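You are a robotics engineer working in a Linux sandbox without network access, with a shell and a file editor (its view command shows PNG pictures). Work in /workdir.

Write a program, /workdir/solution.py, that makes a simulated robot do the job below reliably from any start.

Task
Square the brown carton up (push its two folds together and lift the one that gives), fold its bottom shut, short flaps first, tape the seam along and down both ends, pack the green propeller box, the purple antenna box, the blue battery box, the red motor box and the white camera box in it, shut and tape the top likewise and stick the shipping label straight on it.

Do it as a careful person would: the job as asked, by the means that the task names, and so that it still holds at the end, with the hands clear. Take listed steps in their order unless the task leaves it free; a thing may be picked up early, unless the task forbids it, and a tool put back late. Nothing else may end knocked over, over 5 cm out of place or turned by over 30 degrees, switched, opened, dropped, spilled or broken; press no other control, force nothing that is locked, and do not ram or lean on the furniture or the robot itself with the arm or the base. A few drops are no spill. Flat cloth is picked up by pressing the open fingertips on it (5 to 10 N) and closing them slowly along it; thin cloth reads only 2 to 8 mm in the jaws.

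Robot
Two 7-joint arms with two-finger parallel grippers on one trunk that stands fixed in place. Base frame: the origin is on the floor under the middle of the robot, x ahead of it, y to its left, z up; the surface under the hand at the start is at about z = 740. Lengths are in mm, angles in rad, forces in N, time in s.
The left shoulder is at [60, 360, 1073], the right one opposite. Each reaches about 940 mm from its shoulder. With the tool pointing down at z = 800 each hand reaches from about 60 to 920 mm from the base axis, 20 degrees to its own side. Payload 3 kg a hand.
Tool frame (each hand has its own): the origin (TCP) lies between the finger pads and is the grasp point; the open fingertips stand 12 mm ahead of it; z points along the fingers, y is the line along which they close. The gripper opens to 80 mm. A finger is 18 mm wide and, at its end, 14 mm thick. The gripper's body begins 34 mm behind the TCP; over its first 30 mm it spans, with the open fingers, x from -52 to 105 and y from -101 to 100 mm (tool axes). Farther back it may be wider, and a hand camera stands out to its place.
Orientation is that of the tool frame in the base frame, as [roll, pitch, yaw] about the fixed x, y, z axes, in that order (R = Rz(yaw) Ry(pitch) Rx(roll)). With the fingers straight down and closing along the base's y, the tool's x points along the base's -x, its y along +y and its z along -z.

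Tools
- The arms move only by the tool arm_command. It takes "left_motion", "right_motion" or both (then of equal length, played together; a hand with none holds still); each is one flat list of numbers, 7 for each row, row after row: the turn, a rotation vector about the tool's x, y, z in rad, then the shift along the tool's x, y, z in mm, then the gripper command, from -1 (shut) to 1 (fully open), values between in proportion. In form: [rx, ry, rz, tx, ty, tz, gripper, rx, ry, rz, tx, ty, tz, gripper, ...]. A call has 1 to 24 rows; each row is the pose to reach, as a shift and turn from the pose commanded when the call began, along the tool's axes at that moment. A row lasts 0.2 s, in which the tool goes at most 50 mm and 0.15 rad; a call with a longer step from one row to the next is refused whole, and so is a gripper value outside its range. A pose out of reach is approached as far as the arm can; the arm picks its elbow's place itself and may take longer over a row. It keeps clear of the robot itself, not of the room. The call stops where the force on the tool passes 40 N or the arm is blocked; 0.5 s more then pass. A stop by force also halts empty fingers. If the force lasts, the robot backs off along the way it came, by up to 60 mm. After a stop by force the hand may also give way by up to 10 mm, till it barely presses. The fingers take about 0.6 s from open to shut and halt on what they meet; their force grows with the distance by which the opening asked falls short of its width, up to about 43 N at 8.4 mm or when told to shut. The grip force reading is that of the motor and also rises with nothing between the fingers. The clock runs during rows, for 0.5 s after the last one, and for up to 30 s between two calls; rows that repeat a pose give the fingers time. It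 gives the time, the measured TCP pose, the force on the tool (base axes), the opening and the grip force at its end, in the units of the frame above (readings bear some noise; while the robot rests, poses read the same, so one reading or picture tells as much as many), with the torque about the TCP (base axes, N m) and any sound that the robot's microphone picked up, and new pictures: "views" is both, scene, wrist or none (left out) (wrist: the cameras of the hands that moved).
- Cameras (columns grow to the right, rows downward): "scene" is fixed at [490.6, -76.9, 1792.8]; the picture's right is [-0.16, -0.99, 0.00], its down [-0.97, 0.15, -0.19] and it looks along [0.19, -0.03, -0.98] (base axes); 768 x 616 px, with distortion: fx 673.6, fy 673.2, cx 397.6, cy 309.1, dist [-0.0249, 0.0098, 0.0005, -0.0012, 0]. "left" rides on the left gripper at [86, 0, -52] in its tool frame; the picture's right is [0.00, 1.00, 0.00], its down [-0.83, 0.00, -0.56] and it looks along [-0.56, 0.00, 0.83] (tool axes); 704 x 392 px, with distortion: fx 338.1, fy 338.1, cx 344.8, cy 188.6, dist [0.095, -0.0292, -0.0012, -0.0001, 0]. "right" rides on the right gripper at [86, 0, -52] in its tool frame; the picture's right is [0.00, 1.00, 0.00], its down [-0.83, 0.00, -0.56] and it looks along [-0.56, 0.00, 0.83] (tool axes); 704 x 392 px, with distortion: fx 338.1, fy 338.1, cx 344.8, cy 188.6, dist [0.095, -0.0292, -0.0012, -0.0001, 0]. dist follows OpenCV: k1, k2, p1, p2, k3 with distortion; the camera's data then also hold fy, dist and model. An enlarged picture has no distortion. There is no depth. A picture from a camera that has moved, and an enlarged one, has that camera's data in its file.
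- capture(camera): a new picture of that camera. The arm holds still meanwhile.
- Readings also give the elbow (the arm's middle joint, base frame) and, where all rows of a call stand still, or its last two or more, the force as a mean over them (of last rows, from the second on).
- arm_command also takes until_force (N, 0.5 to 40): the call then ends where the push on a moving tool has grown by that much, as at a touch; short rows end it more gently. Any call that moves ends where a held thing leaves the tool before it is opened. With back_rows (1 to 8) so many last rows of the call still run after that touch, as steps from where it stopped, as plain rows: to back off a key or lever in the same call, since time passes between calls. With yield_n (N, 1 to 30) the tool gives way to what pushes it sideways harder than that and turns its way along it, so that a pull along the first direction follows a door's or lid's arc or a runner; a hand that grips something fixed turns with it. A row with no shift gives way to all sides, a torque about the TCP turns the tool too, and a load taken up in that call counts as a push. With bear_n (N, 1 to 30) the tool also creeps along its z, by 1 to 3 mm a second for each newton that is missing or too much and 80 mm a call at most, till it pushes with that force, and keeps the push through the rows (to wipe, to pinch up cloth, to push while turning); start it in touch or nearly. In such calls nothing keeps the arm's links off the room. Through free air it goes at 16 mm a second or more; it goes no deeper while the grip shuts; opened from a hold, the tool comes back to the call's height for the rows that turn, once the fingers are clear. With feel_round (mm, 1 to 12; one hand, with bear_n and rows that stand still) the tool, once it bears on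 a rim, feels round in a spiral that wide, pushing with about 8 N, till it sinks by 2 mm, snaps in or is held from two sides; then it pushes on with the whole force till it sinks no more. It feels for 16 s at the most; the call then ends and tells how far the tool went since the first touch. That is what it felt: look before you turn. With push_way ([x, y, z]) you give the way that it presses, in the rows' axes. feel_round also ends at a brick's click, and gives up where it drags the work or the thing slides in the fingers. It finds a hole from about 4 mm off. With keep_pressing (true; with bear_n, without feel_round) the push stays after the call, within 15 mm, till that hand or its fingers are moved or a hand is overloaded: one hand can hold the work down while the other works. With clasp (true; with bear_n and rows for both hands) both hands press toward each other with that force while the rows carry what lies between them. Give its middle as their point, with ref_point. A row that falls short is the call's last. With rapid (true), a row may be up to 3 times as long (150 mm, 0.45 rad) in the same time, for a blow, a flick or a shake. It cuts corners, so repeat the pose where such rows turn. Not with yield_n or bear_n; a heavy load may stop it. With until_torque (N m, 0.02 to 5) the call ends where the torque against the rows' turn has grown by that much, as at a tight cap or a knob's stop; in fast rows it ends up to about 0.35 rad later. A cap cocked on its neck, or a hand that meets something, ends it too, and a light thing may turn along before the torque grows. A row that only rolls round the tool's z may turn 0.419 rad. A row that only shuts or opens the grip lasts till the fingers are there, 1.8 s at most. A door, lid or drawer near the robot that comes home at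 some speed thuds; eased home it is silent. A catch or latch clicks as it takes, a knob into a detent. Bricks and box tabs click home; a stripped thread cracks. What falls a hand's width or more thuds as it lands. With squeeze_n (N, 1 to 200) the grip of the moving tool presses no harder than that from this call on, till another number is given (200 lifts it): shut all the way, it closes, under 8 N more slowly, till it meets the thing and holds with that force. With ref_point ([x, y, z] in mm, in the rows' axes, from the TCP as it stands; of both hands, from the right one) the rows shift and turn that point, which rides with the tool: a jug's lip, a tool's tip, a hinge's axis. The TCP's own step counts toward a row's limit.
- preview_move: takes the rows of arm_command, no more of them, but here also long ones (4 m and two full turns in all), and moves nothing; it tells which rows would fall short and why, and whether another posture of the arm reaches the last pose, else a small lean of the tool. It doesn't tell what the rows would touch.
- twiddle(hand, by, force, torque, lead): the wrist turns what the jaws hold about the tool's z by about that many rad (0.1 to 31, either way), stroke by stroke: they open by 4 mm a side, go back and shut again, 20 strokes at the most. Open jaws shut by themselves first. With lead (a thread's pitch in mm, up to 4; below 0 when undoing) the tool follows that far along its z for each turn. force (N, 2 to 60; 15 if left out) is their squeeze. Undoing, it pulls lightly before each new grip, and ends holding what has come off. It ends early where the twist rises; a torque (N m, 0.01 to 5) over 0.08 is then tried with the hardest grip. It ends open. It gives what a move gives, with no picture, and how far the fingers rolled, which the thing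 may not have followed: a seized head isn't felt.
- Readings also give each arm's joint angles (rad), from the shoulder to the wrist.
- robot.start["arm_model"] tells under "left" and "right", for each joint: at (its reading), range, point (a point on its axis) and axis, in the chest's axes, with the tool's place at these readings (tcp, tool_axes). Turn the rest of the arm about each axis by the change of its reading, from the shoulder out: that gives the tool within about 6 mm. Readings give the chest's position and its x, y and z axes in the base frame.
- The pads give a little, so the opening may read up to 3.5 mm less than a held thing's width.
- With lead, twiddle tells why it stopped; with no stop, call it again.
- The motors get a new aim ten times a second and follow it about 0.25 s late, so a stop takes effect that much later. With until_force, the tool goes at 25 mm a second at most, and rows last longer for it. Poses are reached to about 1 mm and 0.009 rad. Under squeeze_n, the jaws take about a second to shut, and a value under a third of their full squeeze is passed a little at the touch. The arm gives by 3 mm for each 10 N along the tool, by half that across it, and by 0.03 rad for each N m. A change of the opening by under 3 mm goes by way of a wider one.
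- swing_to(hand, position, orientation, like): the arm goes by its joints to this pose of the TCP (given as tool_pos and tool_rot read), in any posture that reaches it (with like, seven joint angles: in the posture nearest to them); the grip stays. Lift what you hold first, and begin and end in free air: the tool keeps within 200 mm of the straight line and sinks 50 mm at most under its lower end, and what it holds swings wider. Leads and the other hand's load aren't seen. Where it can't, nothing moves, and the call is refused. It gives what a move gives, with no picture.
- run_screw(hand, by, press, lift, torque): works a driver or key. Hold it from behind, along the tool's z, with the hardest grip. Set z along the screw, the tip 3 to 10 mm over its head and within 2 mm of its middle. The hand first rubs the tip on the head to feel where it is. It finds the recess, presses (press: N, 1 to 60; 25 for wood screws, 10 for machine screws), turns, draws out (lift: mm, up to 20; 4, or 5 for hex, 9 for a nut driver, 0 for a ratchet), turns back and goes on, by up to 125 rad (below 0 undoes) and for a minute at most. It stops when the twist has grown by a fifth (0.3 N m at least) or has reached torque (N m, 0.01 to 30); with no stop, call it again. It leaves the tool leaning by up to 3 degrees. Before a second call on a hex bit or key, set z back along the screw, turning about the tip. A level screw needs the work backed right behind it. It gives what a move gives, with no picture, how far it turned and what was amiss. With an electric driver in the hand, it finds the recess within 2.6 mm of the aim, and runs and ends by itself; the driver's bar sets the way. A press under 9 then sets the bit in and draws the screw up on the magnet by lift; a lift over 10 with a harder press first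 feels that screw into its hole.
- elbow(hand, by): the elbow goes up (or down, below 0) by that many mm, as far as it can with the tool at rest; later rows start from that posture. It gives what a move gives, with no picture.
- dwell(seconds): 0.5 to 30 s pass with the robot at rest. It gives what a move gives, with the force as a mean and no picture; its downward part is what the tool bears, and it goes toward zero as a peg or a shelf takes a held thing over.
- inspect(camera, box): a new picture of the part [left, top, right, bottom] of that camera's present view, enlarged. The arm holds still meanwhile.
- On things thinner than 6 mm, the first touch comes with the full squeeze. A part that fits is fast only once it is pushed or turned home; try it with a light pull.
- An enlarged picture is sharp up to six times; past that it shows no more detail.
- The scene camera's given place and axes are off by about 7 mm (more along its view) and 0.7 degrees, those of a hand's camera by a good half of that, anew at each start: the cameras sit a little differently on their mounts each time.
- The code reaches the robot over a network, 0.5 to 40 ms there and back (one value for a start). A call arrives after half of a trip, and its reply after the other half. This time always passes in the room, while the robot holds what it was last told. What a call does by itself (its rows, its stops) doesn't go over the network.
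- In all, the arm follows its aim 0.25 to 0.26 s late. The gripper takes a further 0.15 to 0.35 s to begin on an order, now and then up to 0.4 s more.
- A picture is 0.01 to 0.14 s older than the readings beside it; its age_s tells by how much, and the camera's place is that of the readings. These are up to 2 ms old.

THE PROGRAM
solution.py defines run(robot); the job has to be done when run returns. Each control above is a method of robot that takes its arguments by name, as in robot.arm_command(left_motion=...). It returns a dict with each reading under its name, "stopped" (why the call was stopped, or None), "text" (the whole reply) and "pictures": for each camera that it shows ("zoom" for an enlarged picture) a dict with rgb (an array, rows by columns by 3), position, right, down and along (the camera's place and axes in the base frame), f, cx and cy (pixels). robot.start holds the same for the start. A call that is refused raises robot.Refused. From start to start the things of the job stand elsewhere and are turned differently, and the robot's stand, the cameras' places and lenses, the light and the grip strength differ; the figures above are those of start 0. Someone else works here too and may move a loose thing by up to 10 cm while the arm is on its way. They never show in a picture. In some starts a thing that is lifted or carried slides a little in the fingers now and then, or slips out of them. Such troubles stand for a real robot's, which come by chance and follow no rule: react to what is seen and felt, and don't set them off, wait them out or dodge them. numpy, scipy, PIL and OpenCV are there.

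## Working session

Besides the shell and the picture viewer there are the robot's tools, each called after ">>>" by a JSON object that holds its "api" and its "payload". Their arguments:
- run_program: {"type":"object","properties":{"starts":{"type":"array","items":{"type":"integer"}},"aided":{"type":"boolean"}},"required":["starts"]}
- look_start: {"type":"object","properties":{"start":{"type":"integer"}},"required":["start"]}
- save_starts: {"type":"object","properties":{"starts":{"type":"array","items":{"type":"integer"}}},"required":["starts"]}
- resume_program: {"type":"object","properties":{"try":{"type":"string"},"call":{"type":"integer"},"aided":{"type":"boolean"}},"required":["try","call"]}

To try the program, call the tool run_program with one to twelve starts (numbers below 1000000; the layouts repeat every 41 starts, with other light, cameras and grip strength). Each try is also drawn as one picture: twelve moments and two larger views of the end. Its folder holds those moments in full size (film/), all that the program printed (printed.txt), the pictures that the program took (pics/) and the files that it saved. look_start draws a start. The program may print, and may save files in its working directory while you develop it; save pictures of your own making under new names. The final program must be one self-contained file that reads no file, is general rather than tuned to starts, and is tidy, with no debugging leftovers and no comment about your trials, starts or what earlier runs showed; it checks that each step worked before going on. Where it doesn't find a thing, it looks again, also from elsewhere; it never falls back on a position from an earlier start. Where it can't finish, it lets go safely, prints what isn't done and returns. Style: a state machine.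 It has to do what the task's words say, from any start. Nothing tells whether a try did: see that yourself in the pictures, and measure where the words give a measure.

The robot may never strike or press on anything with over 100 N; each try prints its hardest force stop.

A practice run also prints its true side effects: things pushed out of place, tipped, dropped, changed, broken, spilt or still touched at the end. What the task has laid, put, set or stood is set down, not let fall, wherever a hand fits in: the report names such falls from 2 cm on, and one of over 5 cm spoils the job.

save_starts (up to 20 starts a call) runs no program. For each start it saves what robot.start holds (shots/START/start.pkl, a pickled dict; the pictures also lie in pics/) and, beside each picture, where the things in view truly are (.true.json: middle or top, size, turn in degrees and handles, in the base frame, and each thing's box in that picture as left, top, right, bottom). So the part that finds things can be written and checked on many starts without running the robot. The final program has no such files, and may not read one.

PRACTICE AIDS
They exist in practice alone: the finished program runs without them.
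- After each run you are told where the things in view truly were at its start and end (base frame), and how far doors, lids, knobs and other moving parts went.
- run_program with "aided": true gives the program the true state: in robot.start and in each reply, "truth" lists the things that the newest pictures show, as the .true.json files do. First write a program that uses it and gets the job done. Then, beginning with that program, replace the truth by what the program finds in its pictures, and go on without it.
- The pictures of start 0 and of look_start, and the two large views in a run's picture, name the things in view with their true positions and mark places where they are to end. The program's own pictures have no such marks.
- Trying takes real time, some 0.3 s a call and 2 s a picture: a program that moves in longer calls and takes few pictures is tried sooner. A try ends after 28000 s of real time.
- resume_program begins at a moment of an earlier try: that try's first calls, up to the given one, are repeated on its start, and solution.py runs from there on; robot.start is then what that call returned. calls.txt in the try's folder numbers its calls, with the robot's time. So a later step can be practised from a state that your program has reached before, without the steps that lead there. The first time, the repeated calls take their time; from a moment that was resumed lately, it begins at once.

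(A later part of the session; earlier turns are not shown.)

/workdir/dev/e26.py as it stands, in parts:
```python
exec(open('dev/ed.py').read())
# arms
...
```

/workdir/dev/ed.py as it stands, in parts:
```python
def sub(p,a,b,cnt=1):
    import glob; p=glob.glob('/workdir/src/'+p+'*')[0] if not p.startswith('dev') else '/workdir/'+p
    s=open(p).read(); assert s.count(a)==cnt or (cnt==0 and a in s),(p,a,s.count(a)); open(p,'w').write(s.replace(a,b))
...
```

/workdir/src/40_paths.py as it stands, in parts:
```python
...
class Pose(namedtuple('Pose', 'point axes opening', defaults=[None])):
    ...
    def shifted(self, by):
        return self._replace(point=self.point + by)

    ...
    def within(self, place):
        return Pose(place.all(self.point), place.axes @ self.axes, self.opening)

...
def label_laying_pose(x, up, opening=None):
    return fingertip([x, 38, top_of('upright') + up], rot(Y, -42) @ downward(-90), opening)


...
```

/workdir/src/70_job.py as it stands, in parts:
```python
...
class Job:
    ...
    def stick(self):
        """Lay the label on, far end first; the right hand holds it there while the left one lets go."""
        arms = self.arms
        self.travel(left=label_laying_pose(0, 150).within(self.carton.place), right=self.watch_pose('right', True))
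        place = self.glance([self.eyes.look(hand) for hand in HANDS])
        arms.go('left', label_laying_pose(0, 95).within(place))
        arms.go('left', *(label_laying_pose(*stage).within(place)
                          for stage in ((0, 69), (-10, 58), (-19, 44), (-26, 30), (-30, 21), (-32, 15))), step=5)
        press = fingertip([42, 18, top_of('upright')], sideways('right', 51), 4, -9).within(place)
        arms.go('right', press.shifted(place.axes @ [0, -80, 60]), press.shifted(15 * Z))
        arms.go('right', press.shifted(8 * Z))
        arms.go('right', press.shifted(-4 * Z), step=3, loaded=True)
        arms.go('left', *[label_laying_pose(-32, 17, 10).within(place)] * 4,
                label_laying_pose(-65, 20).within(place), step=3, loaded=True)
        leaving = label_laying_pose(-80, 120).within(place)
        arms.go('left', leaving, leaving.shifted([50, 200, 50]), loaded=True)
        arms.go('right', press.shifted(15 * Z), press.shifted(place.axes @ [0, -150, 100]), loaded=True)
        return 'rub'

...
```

View /tmp/a.png

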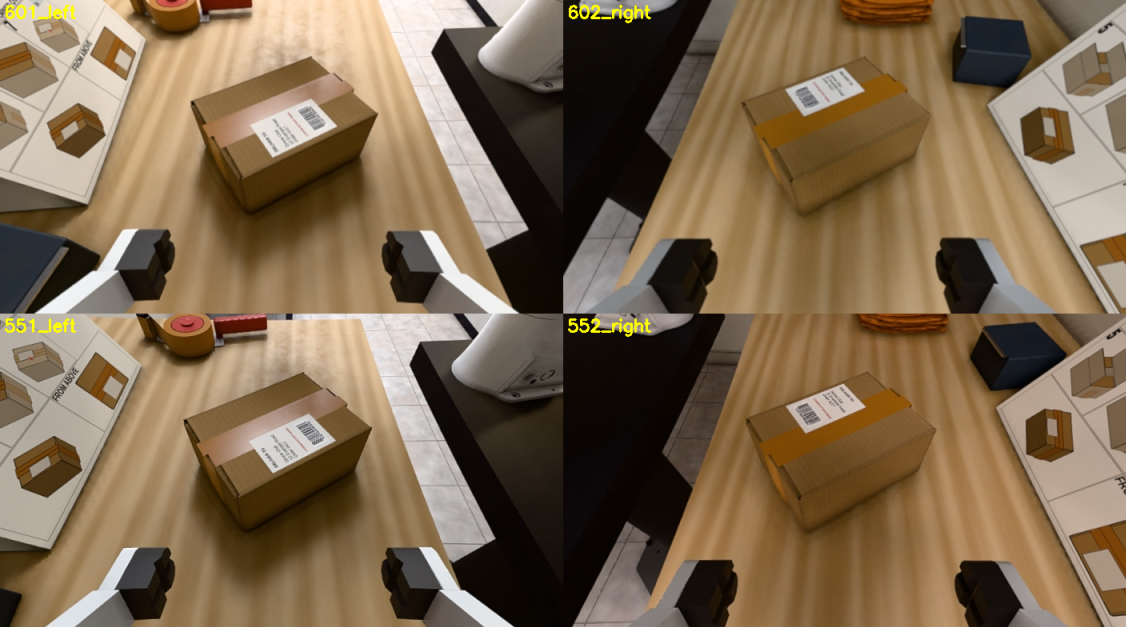

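```bash
cd /workdir; python - <<'EOF'
exec(open('dev/ed.py').read())
sub('70',"leaving = label_laying_pose(-80, 120).within(place)","leaving = label_laying_pose(-80, 65).within(place)")
sub('70',"leaving.shifted([50, 200, 50])","leaving.shifted([40, 200, 105])")
EOF
sed -n 288,505p src/70_job.py; python dev/build.py resume=087_start251:445 stop=rub:1
```

```text
    def let_go(self):
        """Set down whatever is held, and take both hands clear. An empty hand makes room first."""
        arms = self.arms

        def unclasp():
            arms.move({hand: [arms.aim[hand].shifted(-130 * Z)] for hand in HANDS}, until_force=5, step=5, loaded=True)

        def withdraw(hand):
            if hand not in self.loads and arms.opening(hand) < 10:
                arms.grip(hand, 14)
            arms.go(hand, drawn_in(hand, arms.pose(hand).back(25).shifted(10 * Z).opened(None)))

        def leave(hand):
            if hand in self.loads:
                from_afar = np.linalg.norm(arms.pose(hand).point - self.loads[hand].point) > 80
                if from_afar:
                    arms.rise([hand], HIGH + 60 if self.carton.attitude == 'inverted' else HIGH)
                self.set_down(hand, from_afar)
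            if np.linalg.norm(arms.pose(hand).point - REST[hand].point) > 20:
                arms.travel({hand: REST[hand]})

        self.loads = {hand: pose for hand, pose in self.loads.items() if arms.opening(hand) > 8}
        hands = sorted(HANDS[::-1], key=lambda hand: hand in self.loads)
        actions = [unclasp] if self.clasping else []
        actions += [functools.partial(action, hand) for action in (withdraw, leave, leave) for hand in hands]
        self.clasping = False
        for action in actions:
            try:
                action()
            except (Trouble, self.robot.Refused) as trouble:
                print(f'while letting go: {trouble}')
                self.loads = {hand: pose for hand, pose in self.loads.items() if arms.opening(hand) > 8}

    # ------------------------------------------------------------ states

    def survey(self):
        """Calibrate the hands' cameras, find everything and choose where to work."""
        eyes, table = self.eyes, self.table
        mounted = {hand: eyes.mount(hand) for hand in HANDS}
        views = {hand: [] for hand in HANDS}
        for poses in SURVEY:
            self.arms.travel(poses)
            for hand in HANDS:
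                mounted[hand] = mounted[hand] or eyes.mount(hand)
                views[hand].append(eyes.look(hand))
        for hand in HANDS:
            eyes.learn_wood(hand, views[hand])
        flat = find_large(flat_shape(), [views['left'][1], *views['right']], Place(620, -220, 0), 250,
                          np.arange(-180, 180, 6)).place
        self.carton = Carton('flat', flat)
        from_sides = self.locate_carton()
        flat = self.carton.place
        from_front = self.pictures_from(**{
            hand: drawn_in(hand, gaze(flat(z=TABLE) + 135 * SIDE[hand] * Y, downward(), 400)) for hand in HANDS})
        for hand, *pair in zip(HANDS, from_sides, from_front):
            views[hand] += pair
            eyes.trim(hand, views[hand], flat_shape(), flat)
        self.locate_carton(from_sides + from_front)
        overview = views['left'][:2] + views['right'][:2]
        table.edge = find_table_edge(overview)
        table.places['board'] = find_large(table.shape('board'), [*overview[1:], *from_front], Place(880, -250, 0), 200,
                                           np.arange(-35, 36, 4)).place
        table.places['shirts'] = find_large(table.shape('shirts'), views['left'][:1], Place(700, 350, 0), 200,
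                                            [0]).place
        for name in ('gun', 'feeder', *BOXES):
            if not self.recognise(name, overview):
                self.rest('left' if name == 'gun' else 'right')
                self.find(name, 'right' if name == 'gun' else 'left')
        table.gun_home = table.places['gun']
        table.choose_spot()
        table.choose_gun_stand()
        self.squaring_place = table.choose_squaring_place()
        return 'clear'

    def clear(self):
        """Move the boxes out of the room that the work on the carton needs, to places from which they can be packed."""
        table = self.table
        self.route = table.choose_route(self.carton.place, self.squaring_place)
        needed = np.vstack([balls_within(np.vstack(table.work_balls()), table.spot), table.sweep(self.route),
                            balls_within(table.squaring_balls(), self.squaring_place)])

        def room(name, place):
            return clearance(needed, placed(table.shape(name).hull, place))

        def good(name, place, margin=25):
            return room(name, place) > margin and table.packing_grasp(name, place, table.spot)

        names = [name for name in BOXES if not good(name, table.places[name], 8)]
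        if names:
            self.make(table.rearrangement(names, good, self.carton.blocks()))
            return 'clear'
        return 'slide'

    def slide(self):
        """Slide the flat carton to the place where it is squared."""
        before = self.carton.place
        self.locate_carton()
        here = self.carton.place
        if here.gap(before) > 25:
            return 'clear'
        if here.near(self.squaring_place, 15, 7):
            return 'square'
        route = [here._replace(yaw=self.route[0].yaw + wrap(here.yaw - self.route[0].yaw)), *self.route[1:]]
        quarter = 90 * round((45 - (route[0].yaw + route[-1].yaw) / 2) / 90)
        press = fingertip([0, -25, TABLE + 12], downward(quarter), 80)
        path = [press.within(a.toward(b, share)) for a, b in zip(route, route[1:]) for share in np.linspace(0, 1, 5)]
        self.travel(left=REST['left'], right=path[0].shifted(50 * Z))
        self.press_and_slide('right', path, 12, 12)
        self.carton = self.carton._replace(place=route[-1])
        self.locate_carton()
        self.route = [self.carton.place, self.squaring_place]
        return 'slide'

    def square(self):
        """Push the folds together, lift the one that gives, and bend the carton past square."""
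        arms, before = self.arms, self.carton.place
        above = {hand: fold_pose(hand, 2, 0, -10).within(before).shifted(170 * Z).opened(80) for hand in HANDS}
        self.locate_carton(self.pictures_from(**above))
        place = self.carton.place
        if place.gap(before) > 25:
            return 'clear'
        for gap, up, step in ((14, 20, 48), (10, 5, 10), (7, 2, 3), (5, .5, 2)):
            arms.both(lambda hand: [fold_pose(hand, 2, 0, -gap).shifted(up * Z)], place, step=step)
        arms.both(squaring_path, place, step=12, turn=4.5, loaded=True)
        leaving = {'right': ((0, -30, 0), (0, -50, 20), (0, -100, 50)), 'left': ((0, 25, 0), (0, 60, 100))}
        for hand, shifts in leaving.items():
            arms.go(hand, *(arms.aim[hand].shifted(place.axes @ shift) for shift in shifts), step=6, loaded=True)
        self.carton = Carton('lying', place.moved(0, 46), skew=-16)
        return 'assess'

    def assess(self):
        """See how the carton lies, and go on from there."""
        spot, place = self.table.spot, self.carton.place
        if 'square the carton' in self.todo:
            flat = place if self.carton.attitude == 'flat' else place.moved(0, -46)
            guesses = [Carton('flat', flat),
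                       *(Carton('lying', flat.moved(0, 46), skew=skew) for skew in (-8, -25, -34))]
        elif 'tape the bottom' in self.todo:
            guesses = [Carton('lying', self.squaring_place.moved(0, 46), skew=-8),
                       Carton('inverted', spot.moved(turn=90))]
        else:
            guesses = [Carton('inverted', place, SHUT), Carton('upright', spot)]
        self.locate_carton(others=guesses)
        attitude = self.carton.attitude
        if attitude != 'flat':
            self.finished('square the carton')
        if attitude == 'inverted':
            return 'fold_shorts' if 'tape the bottom' in self.todo else 'flip'
        return {'flat': 'clear', 'lying': 'stand', 'upright': 'spread'}[attitude]

    def stand(self):
        """Stand the carton on the spot, bottom up and crosswise."""
        lying, spot = self.carton, self.table.spot
        middle = TABLE + CARD / 2 + HALF_SHORT * np.cos(np.radians(lying.skew))
        start = lying.place.moved(0, STAND_OFFSET * np.tan(np.radians(lying.skew)))
        self.carry(clasp_pose, HALF_LONG + CARD / 2, (start, middle + STAND_OFFSET, -45),
                   (spot.moved(STAND_OFFSET), MIDDLE['inverted'] - 1, 45), TABLE + 190)
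        self.carton = Carton('inverted', spot.moved(turn=90), skew=3)
        return 'assess'

    def fold_shorts(self):
        """Fold both short flaps in till they are seen to stay bent."""
        attitude = self.carton.attitude
        least, rest = {'inverted': (84, 90), 'upright': (44, 52)}[attitude]
        for _ in range(3):
            place = self.carton.place
            self.travel(**{hand: short_flap_path(hand, attitude)[0].within(place) for hand in HANDS})
            self.arms.both(lambda hand: short_flap_path(hand, attitude)[1:2], place)
            self.arms.both(lambda hand: short_flap_path(hand, attitude)[2:], place, step=10)
            self.carton = self.carton._replace(flaps=(rest, rest, *self.carton.flaps[2:]))
            self.locate_carton()
            if min(self.carton.flaps[:2]) > least:
                break
        return 'turn' if attitude == 'inverted' else 'fold_longs'

    def turn(self):
        """Bring the carton lengthwise onto the spot."""
        if self.carton.place.near(self.table.spot, 15, 6):
            return 'fold_longs'
        self.shift(self.table.spot)
        return 'turn'

    def fold_longs(self):
        """Bend the long flaps flat; the left hand then holds both down while the right one leaves."""
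        arms = self.arms
        if not self.table.gun_lies_at(self.table.gun_stand):
            return 'fetch_gun'
        if self.tried('fold_longs') > 1 or self.todo[0].startswith('tape'):
            self.locate_carton(others=[self.carton._replace(flaps=AJAR)])
        attitude, place, flaps, _ = self.carton
        if not place.near(self.table.spot, 20, 8) and self.carton.can_be_clasped():
            return 'turn'
        paths = {hand: [pose.within(place) for pose in closing_path(hand, attitude, angle)]
                 for hand, angle in zip(HANDS, flaps[:1:-1])}

        def close(*hands):
            self.travel(**{hand: paths[hand][0] for hand in hands})
            arms.move({hand: paths[hand][1:2] for hand in hands})
            arms.move({hand: paths[hand][2:3] for hand in hands}, step=15)
            if arms.move({hand: paths[hand][3:] for hand in hands}, step=15, loaded=True, until_force=22):
                raise Trouble('the long flaps do not go down')

        if attitude == 'upright' and min(flaps[2:]) < -25:
            hold = [pose.within(place) for pose in holding_path()]
            self.travel(left=hold[0], right=paths['right'][0])
            arms.go('left', hold[1])
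            arms.go('left', *hold[2:], step=8)
            close('right')
            arms.go('left', hold[0].shifted(place.axes @ [0, 100, 30]), loaded=True)
            close('left')
        else:
            close(*HANDS)
        arms.go('left', *(long_flap_pose('left', attitude, *stage).within(place)
                          for stage in ((70, 45), (45, 45), (20, 45), (0, 45, 15), (0, 130, 60))), loaded=True)
        self.carton = self.carton._replace(flaps=(90, 90, 90, 50))
        place = self.glance(self.pictures_from(left=self.watch_pose('left', True)))
        self.travel(left=catching_pose(attitude, 0, 110, 70).within(place))
        arms.go('left', catching_pose(attitude, 0, 10, 50).within(place))
2663 lines
```

>>> {"api": "resume_program", "payload": {"try": "087_start251", "call": 445}}

```text
start 251: the program ran to its end; ended at 840 s after 14 calls; force stops 0; side effects: none; picture: runs/088_start251/film.png
truly, at the start (base frame, mm): brown carton middle [700.0, -110.0, 742.0], turned -91.0 degrees; green propeller box middle [795.0, 134.0, 752.0], turned -75.0 degrees; brown carton inside top [656.0, -109.0, 818.0], turned -91.0 degrees; purple antenna box middle [669.0, 179.0, 753.0], turned -159.0 degrees; blue battery box middle [626.0, 76.0, 756.0], turned 52.0 degrees; red motor box middle [595.0, 190.0, 757.0], turned -119.0 degrees; white camera box middle [764.0, 53.0, 756.0], turned 95.0 degrees; shipping label middle [927.0, 133.0, 815.0], turned -55.0 degrees; brown carton front bottom flap middle [611.0, -108.0, 742.0], turned to 0.0 degrees (shut 90.0, open 0.0); brown carton back bottom flap middle [608.0, -258.0, 751.0], turned to 0.0 degrees (shut 90.0, open 0.0); brown carton left bottom flap middle [616.0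, -78.0, 748.0], turned to 0.0 degrees (shut 90.0, open 0.0); brown carton right bottom flap middle [611.0, -288.0, 744.0], turned to -0.0 degrees (shut 90.0, open 0.0); brown carton left wall middle [701.0, -80.0, 748.0], turned to 2.0 degrees (shut 90.0, open 0.0); brown carton back wall middle [697.0, -260.0, 751.0], turned to 178.0 degrees (shut 90.0, open 0.0); folded orange t-shirt middle [785.0, 403.0, 792.0], turned -90.0 degrees; folded orange t-shirt middle [785.0, 398.0, 771.0], turned -89.0 degrees
truly, at the end (base frame, mm): brown carton middle [522.0, -3.0, 792.0], turned 30.0 degrees; shipping label middle [547.0, -37.0, 846.0], turned -61.0 degrees; brown carton back top flap middle [585.0, -100.0, 843.0], turned to 89.8 degrees (shut 90.0, open 0.0); brown carton right top flap middle [623.0, -36.0, 839.0], turned to 89.8 degrees (shut 90.0, open 0.0); brown carton back wall middle [604.0, -133.0, 792.0], turned to 92.6 degrees (shut 90.0, open 0.0); brown carton left top flap middle [502.0, -101.0, 839.0], turned to 89.8 degrees (shut 90.0, open 0.0); brown carton front top flap middle [541.0, -36.0, 843.0], turned to 90.1 degrees (shut 90.0, open 0.0); brown carton right wall middle [656.0, -15.0, 792.0], turned to 87.4 degrees (shut 90.0, open 0.0); brown carton left wall middle [470.0, -122.0, 792.0], turned to 87.4 degrees (shut 90.0, open 0.0); red tape gun middle [718.0, -459.0, 769.0], turned -5.0 degrees; carton leaflet middle [1033.0, -251.0, 873.0], turned -98.0 degrees
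truly, parts that move: brown carton front bottom flap turns from 90 (shut) to 0 (open) degrees: 0 at the start, 0 to 90.4 on the way, 90 at the end; brown carton back bottom flap turns from 90 (shut) to 0 (open) degrees: 0 at the start, -0.1 to 90.4 on the way, 90 at the end; brown carton left bottom flap turns from 90 (shut) to 0 (open) degrees: 0 at the start, 0 to 172 on the way, 89.7 at the end; brown carton right bottom flap turns from 90 (shut) to 0 (open) degrees: -0 at the start, -0 to 172 on the way, 89.7 at the end; brown carton left wall turns from 90 (shut) to 0 (open) degrees: 2 at the start, 2 to 105.8 on the way, 87.4 at the end; brown carton back wall turns from 90 (shut) to 0 (open) degrees: 178 at the start, 74.2 to 178 on the way, 92.6 at the end; brown carton left top flap turns from 90 (shut) to 0 (open) degrees: 0 at the start, 0 to 91.7 on the way, 89.8 at the end; brown carton back top flap turns from 90 (shut) to 0 (open) degrees: 0 at the start, -88.9 to 90.3 on the way, 89.8 at the end
end t 840 calls 459
```

```bash
cd /workdir; grep -a "OOR\|TROUBLE" runs/088_start251/log.txt; grep -n "return None\|raise Trouble\|default=" src/30_vision.py src/60_planning.py; grep -n "def find_large" -A22 src/30_vision.py; grep -n "def find_near" -A14 src/30_vision.py; python dev/build.py final; sed -n 1,45p solution.py; grep -n "open(\|import \|truth\|print(" solution.py
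```

```text
src/30_vision.py:340:    return max(fits, key=merit, default=None)
src/30_vision.py:371:    return max(fits, key=merit, default=None)
src/30_vision.py:392:    return max(fits, key=merit, default=None)
src/30_vision.py:402:    return max(fits, key=merit, default=None)
src/60_planning.py:253:        raise Trouble('found no way to move the box that is ' + ' or '.join(names))
src/60_planning.py:334:        return None
405:def find_large(shape, views, about, radius, turns):
406-    """Find a large thing in a wide area: roughly first, then finely."""
407-    return max((find_near(shape, views, rough) for rough in search(shape, views, about, radius, turns, keep=4)),
408-               key=merit)
409-
410-
411-def find_table_edge(views):
412-    """The x of the table's near edge, where the floor's colour gives way to the wood's."""
413-    xs = np.arange(100, 560, 4)
414-    points = np.array([[(x, y, TABLE) for y in range(-600, 400, 20)] for x in xs], float)
415-    wood = np.mean([view.colour_at('wood', points).mean(1) for view in views], axis=0)
416-    return float(xs[np.argmax(np.correlate(wood, np.repeat([-1, 1], 10), 'valid')) + 10])
417-
418-
419-def support(views, lines, blocks, spacing):
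420-    """How many samples of these lines lie on edges, less a toll for each one in sight."""
421-    which, share = sample_lines(lines, spacing)
422-    points, tangents = points_on(lines, which, share), unit(np.diff(lines[which], axis=1)[:, 0])
423-    total = 0.0
424-    for view in views:
425-        pixels, normals, bins = view.crossings(points, tangents)
426-        free = in_sight(view, points, blocks) & view.valid[view.index(pixels)]
427-        if free.any():
343:def find_near(shape, views, place, screens=()):
344-    return refine(lambda: shape, views, search(shape, views, place, 16, np.arange(-6, 7, 3), screens, keep=1)[0],
345-                  screens=screens)
346-
347-
348-def patches(views, colour, z, least, most):
349-    """Places on the table where patches of a colour and of about the right size are seen."""
350-    found = []
351-    for view in views:
352-        for point, size in view.blobs(colour, z, least):
353-            on_table = 200 < point[0] < 1150 and -850 < point[1] < 750
354-            if size < most and on_table and all(np.linalg.norm(point - p) > 20 for p in found):
355-                found.append(point)
356-    return found
357-
2541 lines
"""Erect a flat carton, tape its bottom, pack five boxes, tape its top and label it.

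Lengths are in mm, angles in degrees and forces in N, in the robot's base frame.
The parts of the file: geometry, shapes of the things, vision, hand poses and paths, arms, planning, and the job's
state machine, whose states follow each other like this:

    survey > clear > slide > square > stand
    > fold_shorts > turn > fold_longs > take_gun > tape > put_gun > check_tape     (the bottom)
    > flip > spread > pack
    > fold_shorts > fold_longs > take_gun > tape > put_gun > check_tape            (the top)
    > peel > stick > rub

The state assess looks how the carton lies after square, stand and flip; fetch_gun and give_way bring back a tape
gun that has fallen or was moved.
"""
import functools
import itertools
import math
from collections import Counter, namedtuple

import cv2
import numpy as np
from scipy.spatial.transform import Rotation

# ---------------------------------------------------------------- geometry

X, Y, Z = np.eye(3)
TABLE = 740.0
HANDS = ('left', 'right')
SIDE = {'left': 1, 'right': -1}


def unit(v):
    v = np.asarray(v, float)
    return v / np.linalg.norm(v, axis=-1, keepdims=True)


def rot(axis, degrees):
    """The matrix of a turn about a unit axis."""
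    x, y, z = axis
    c, s = math.cos(math.radians(degrees)), math.sin(math.radians(degrees))
    k = 1 - c
    return np.array([[c + x * x * k, x * y * k - z * s, x * z * k + y * s],
                     [x * y * k + z * s, c + y * y * k, y * z * k - x * s],
                     [x * z * k - y * s, y * z * k + x * s, c + z * z * k]])
16:import functools
17:import itertools
18:import math
19:from collections import Counter, namedtuple
21:import cv2
22:import numpy as np
23:from scipy.spatial.transform import Rotation
1812:                print(f'{state}: {trouble}')
1816:        print('Not done: ' + ', '.join(self.todo) if self.todo else 'The job is done.')
2088:                print(f'while letting go: {trouble}')
2380:            print('The gun is not back in its place.')
2416:            print(f'The tape on the {FACE[attitude]} may have a gap.')
```

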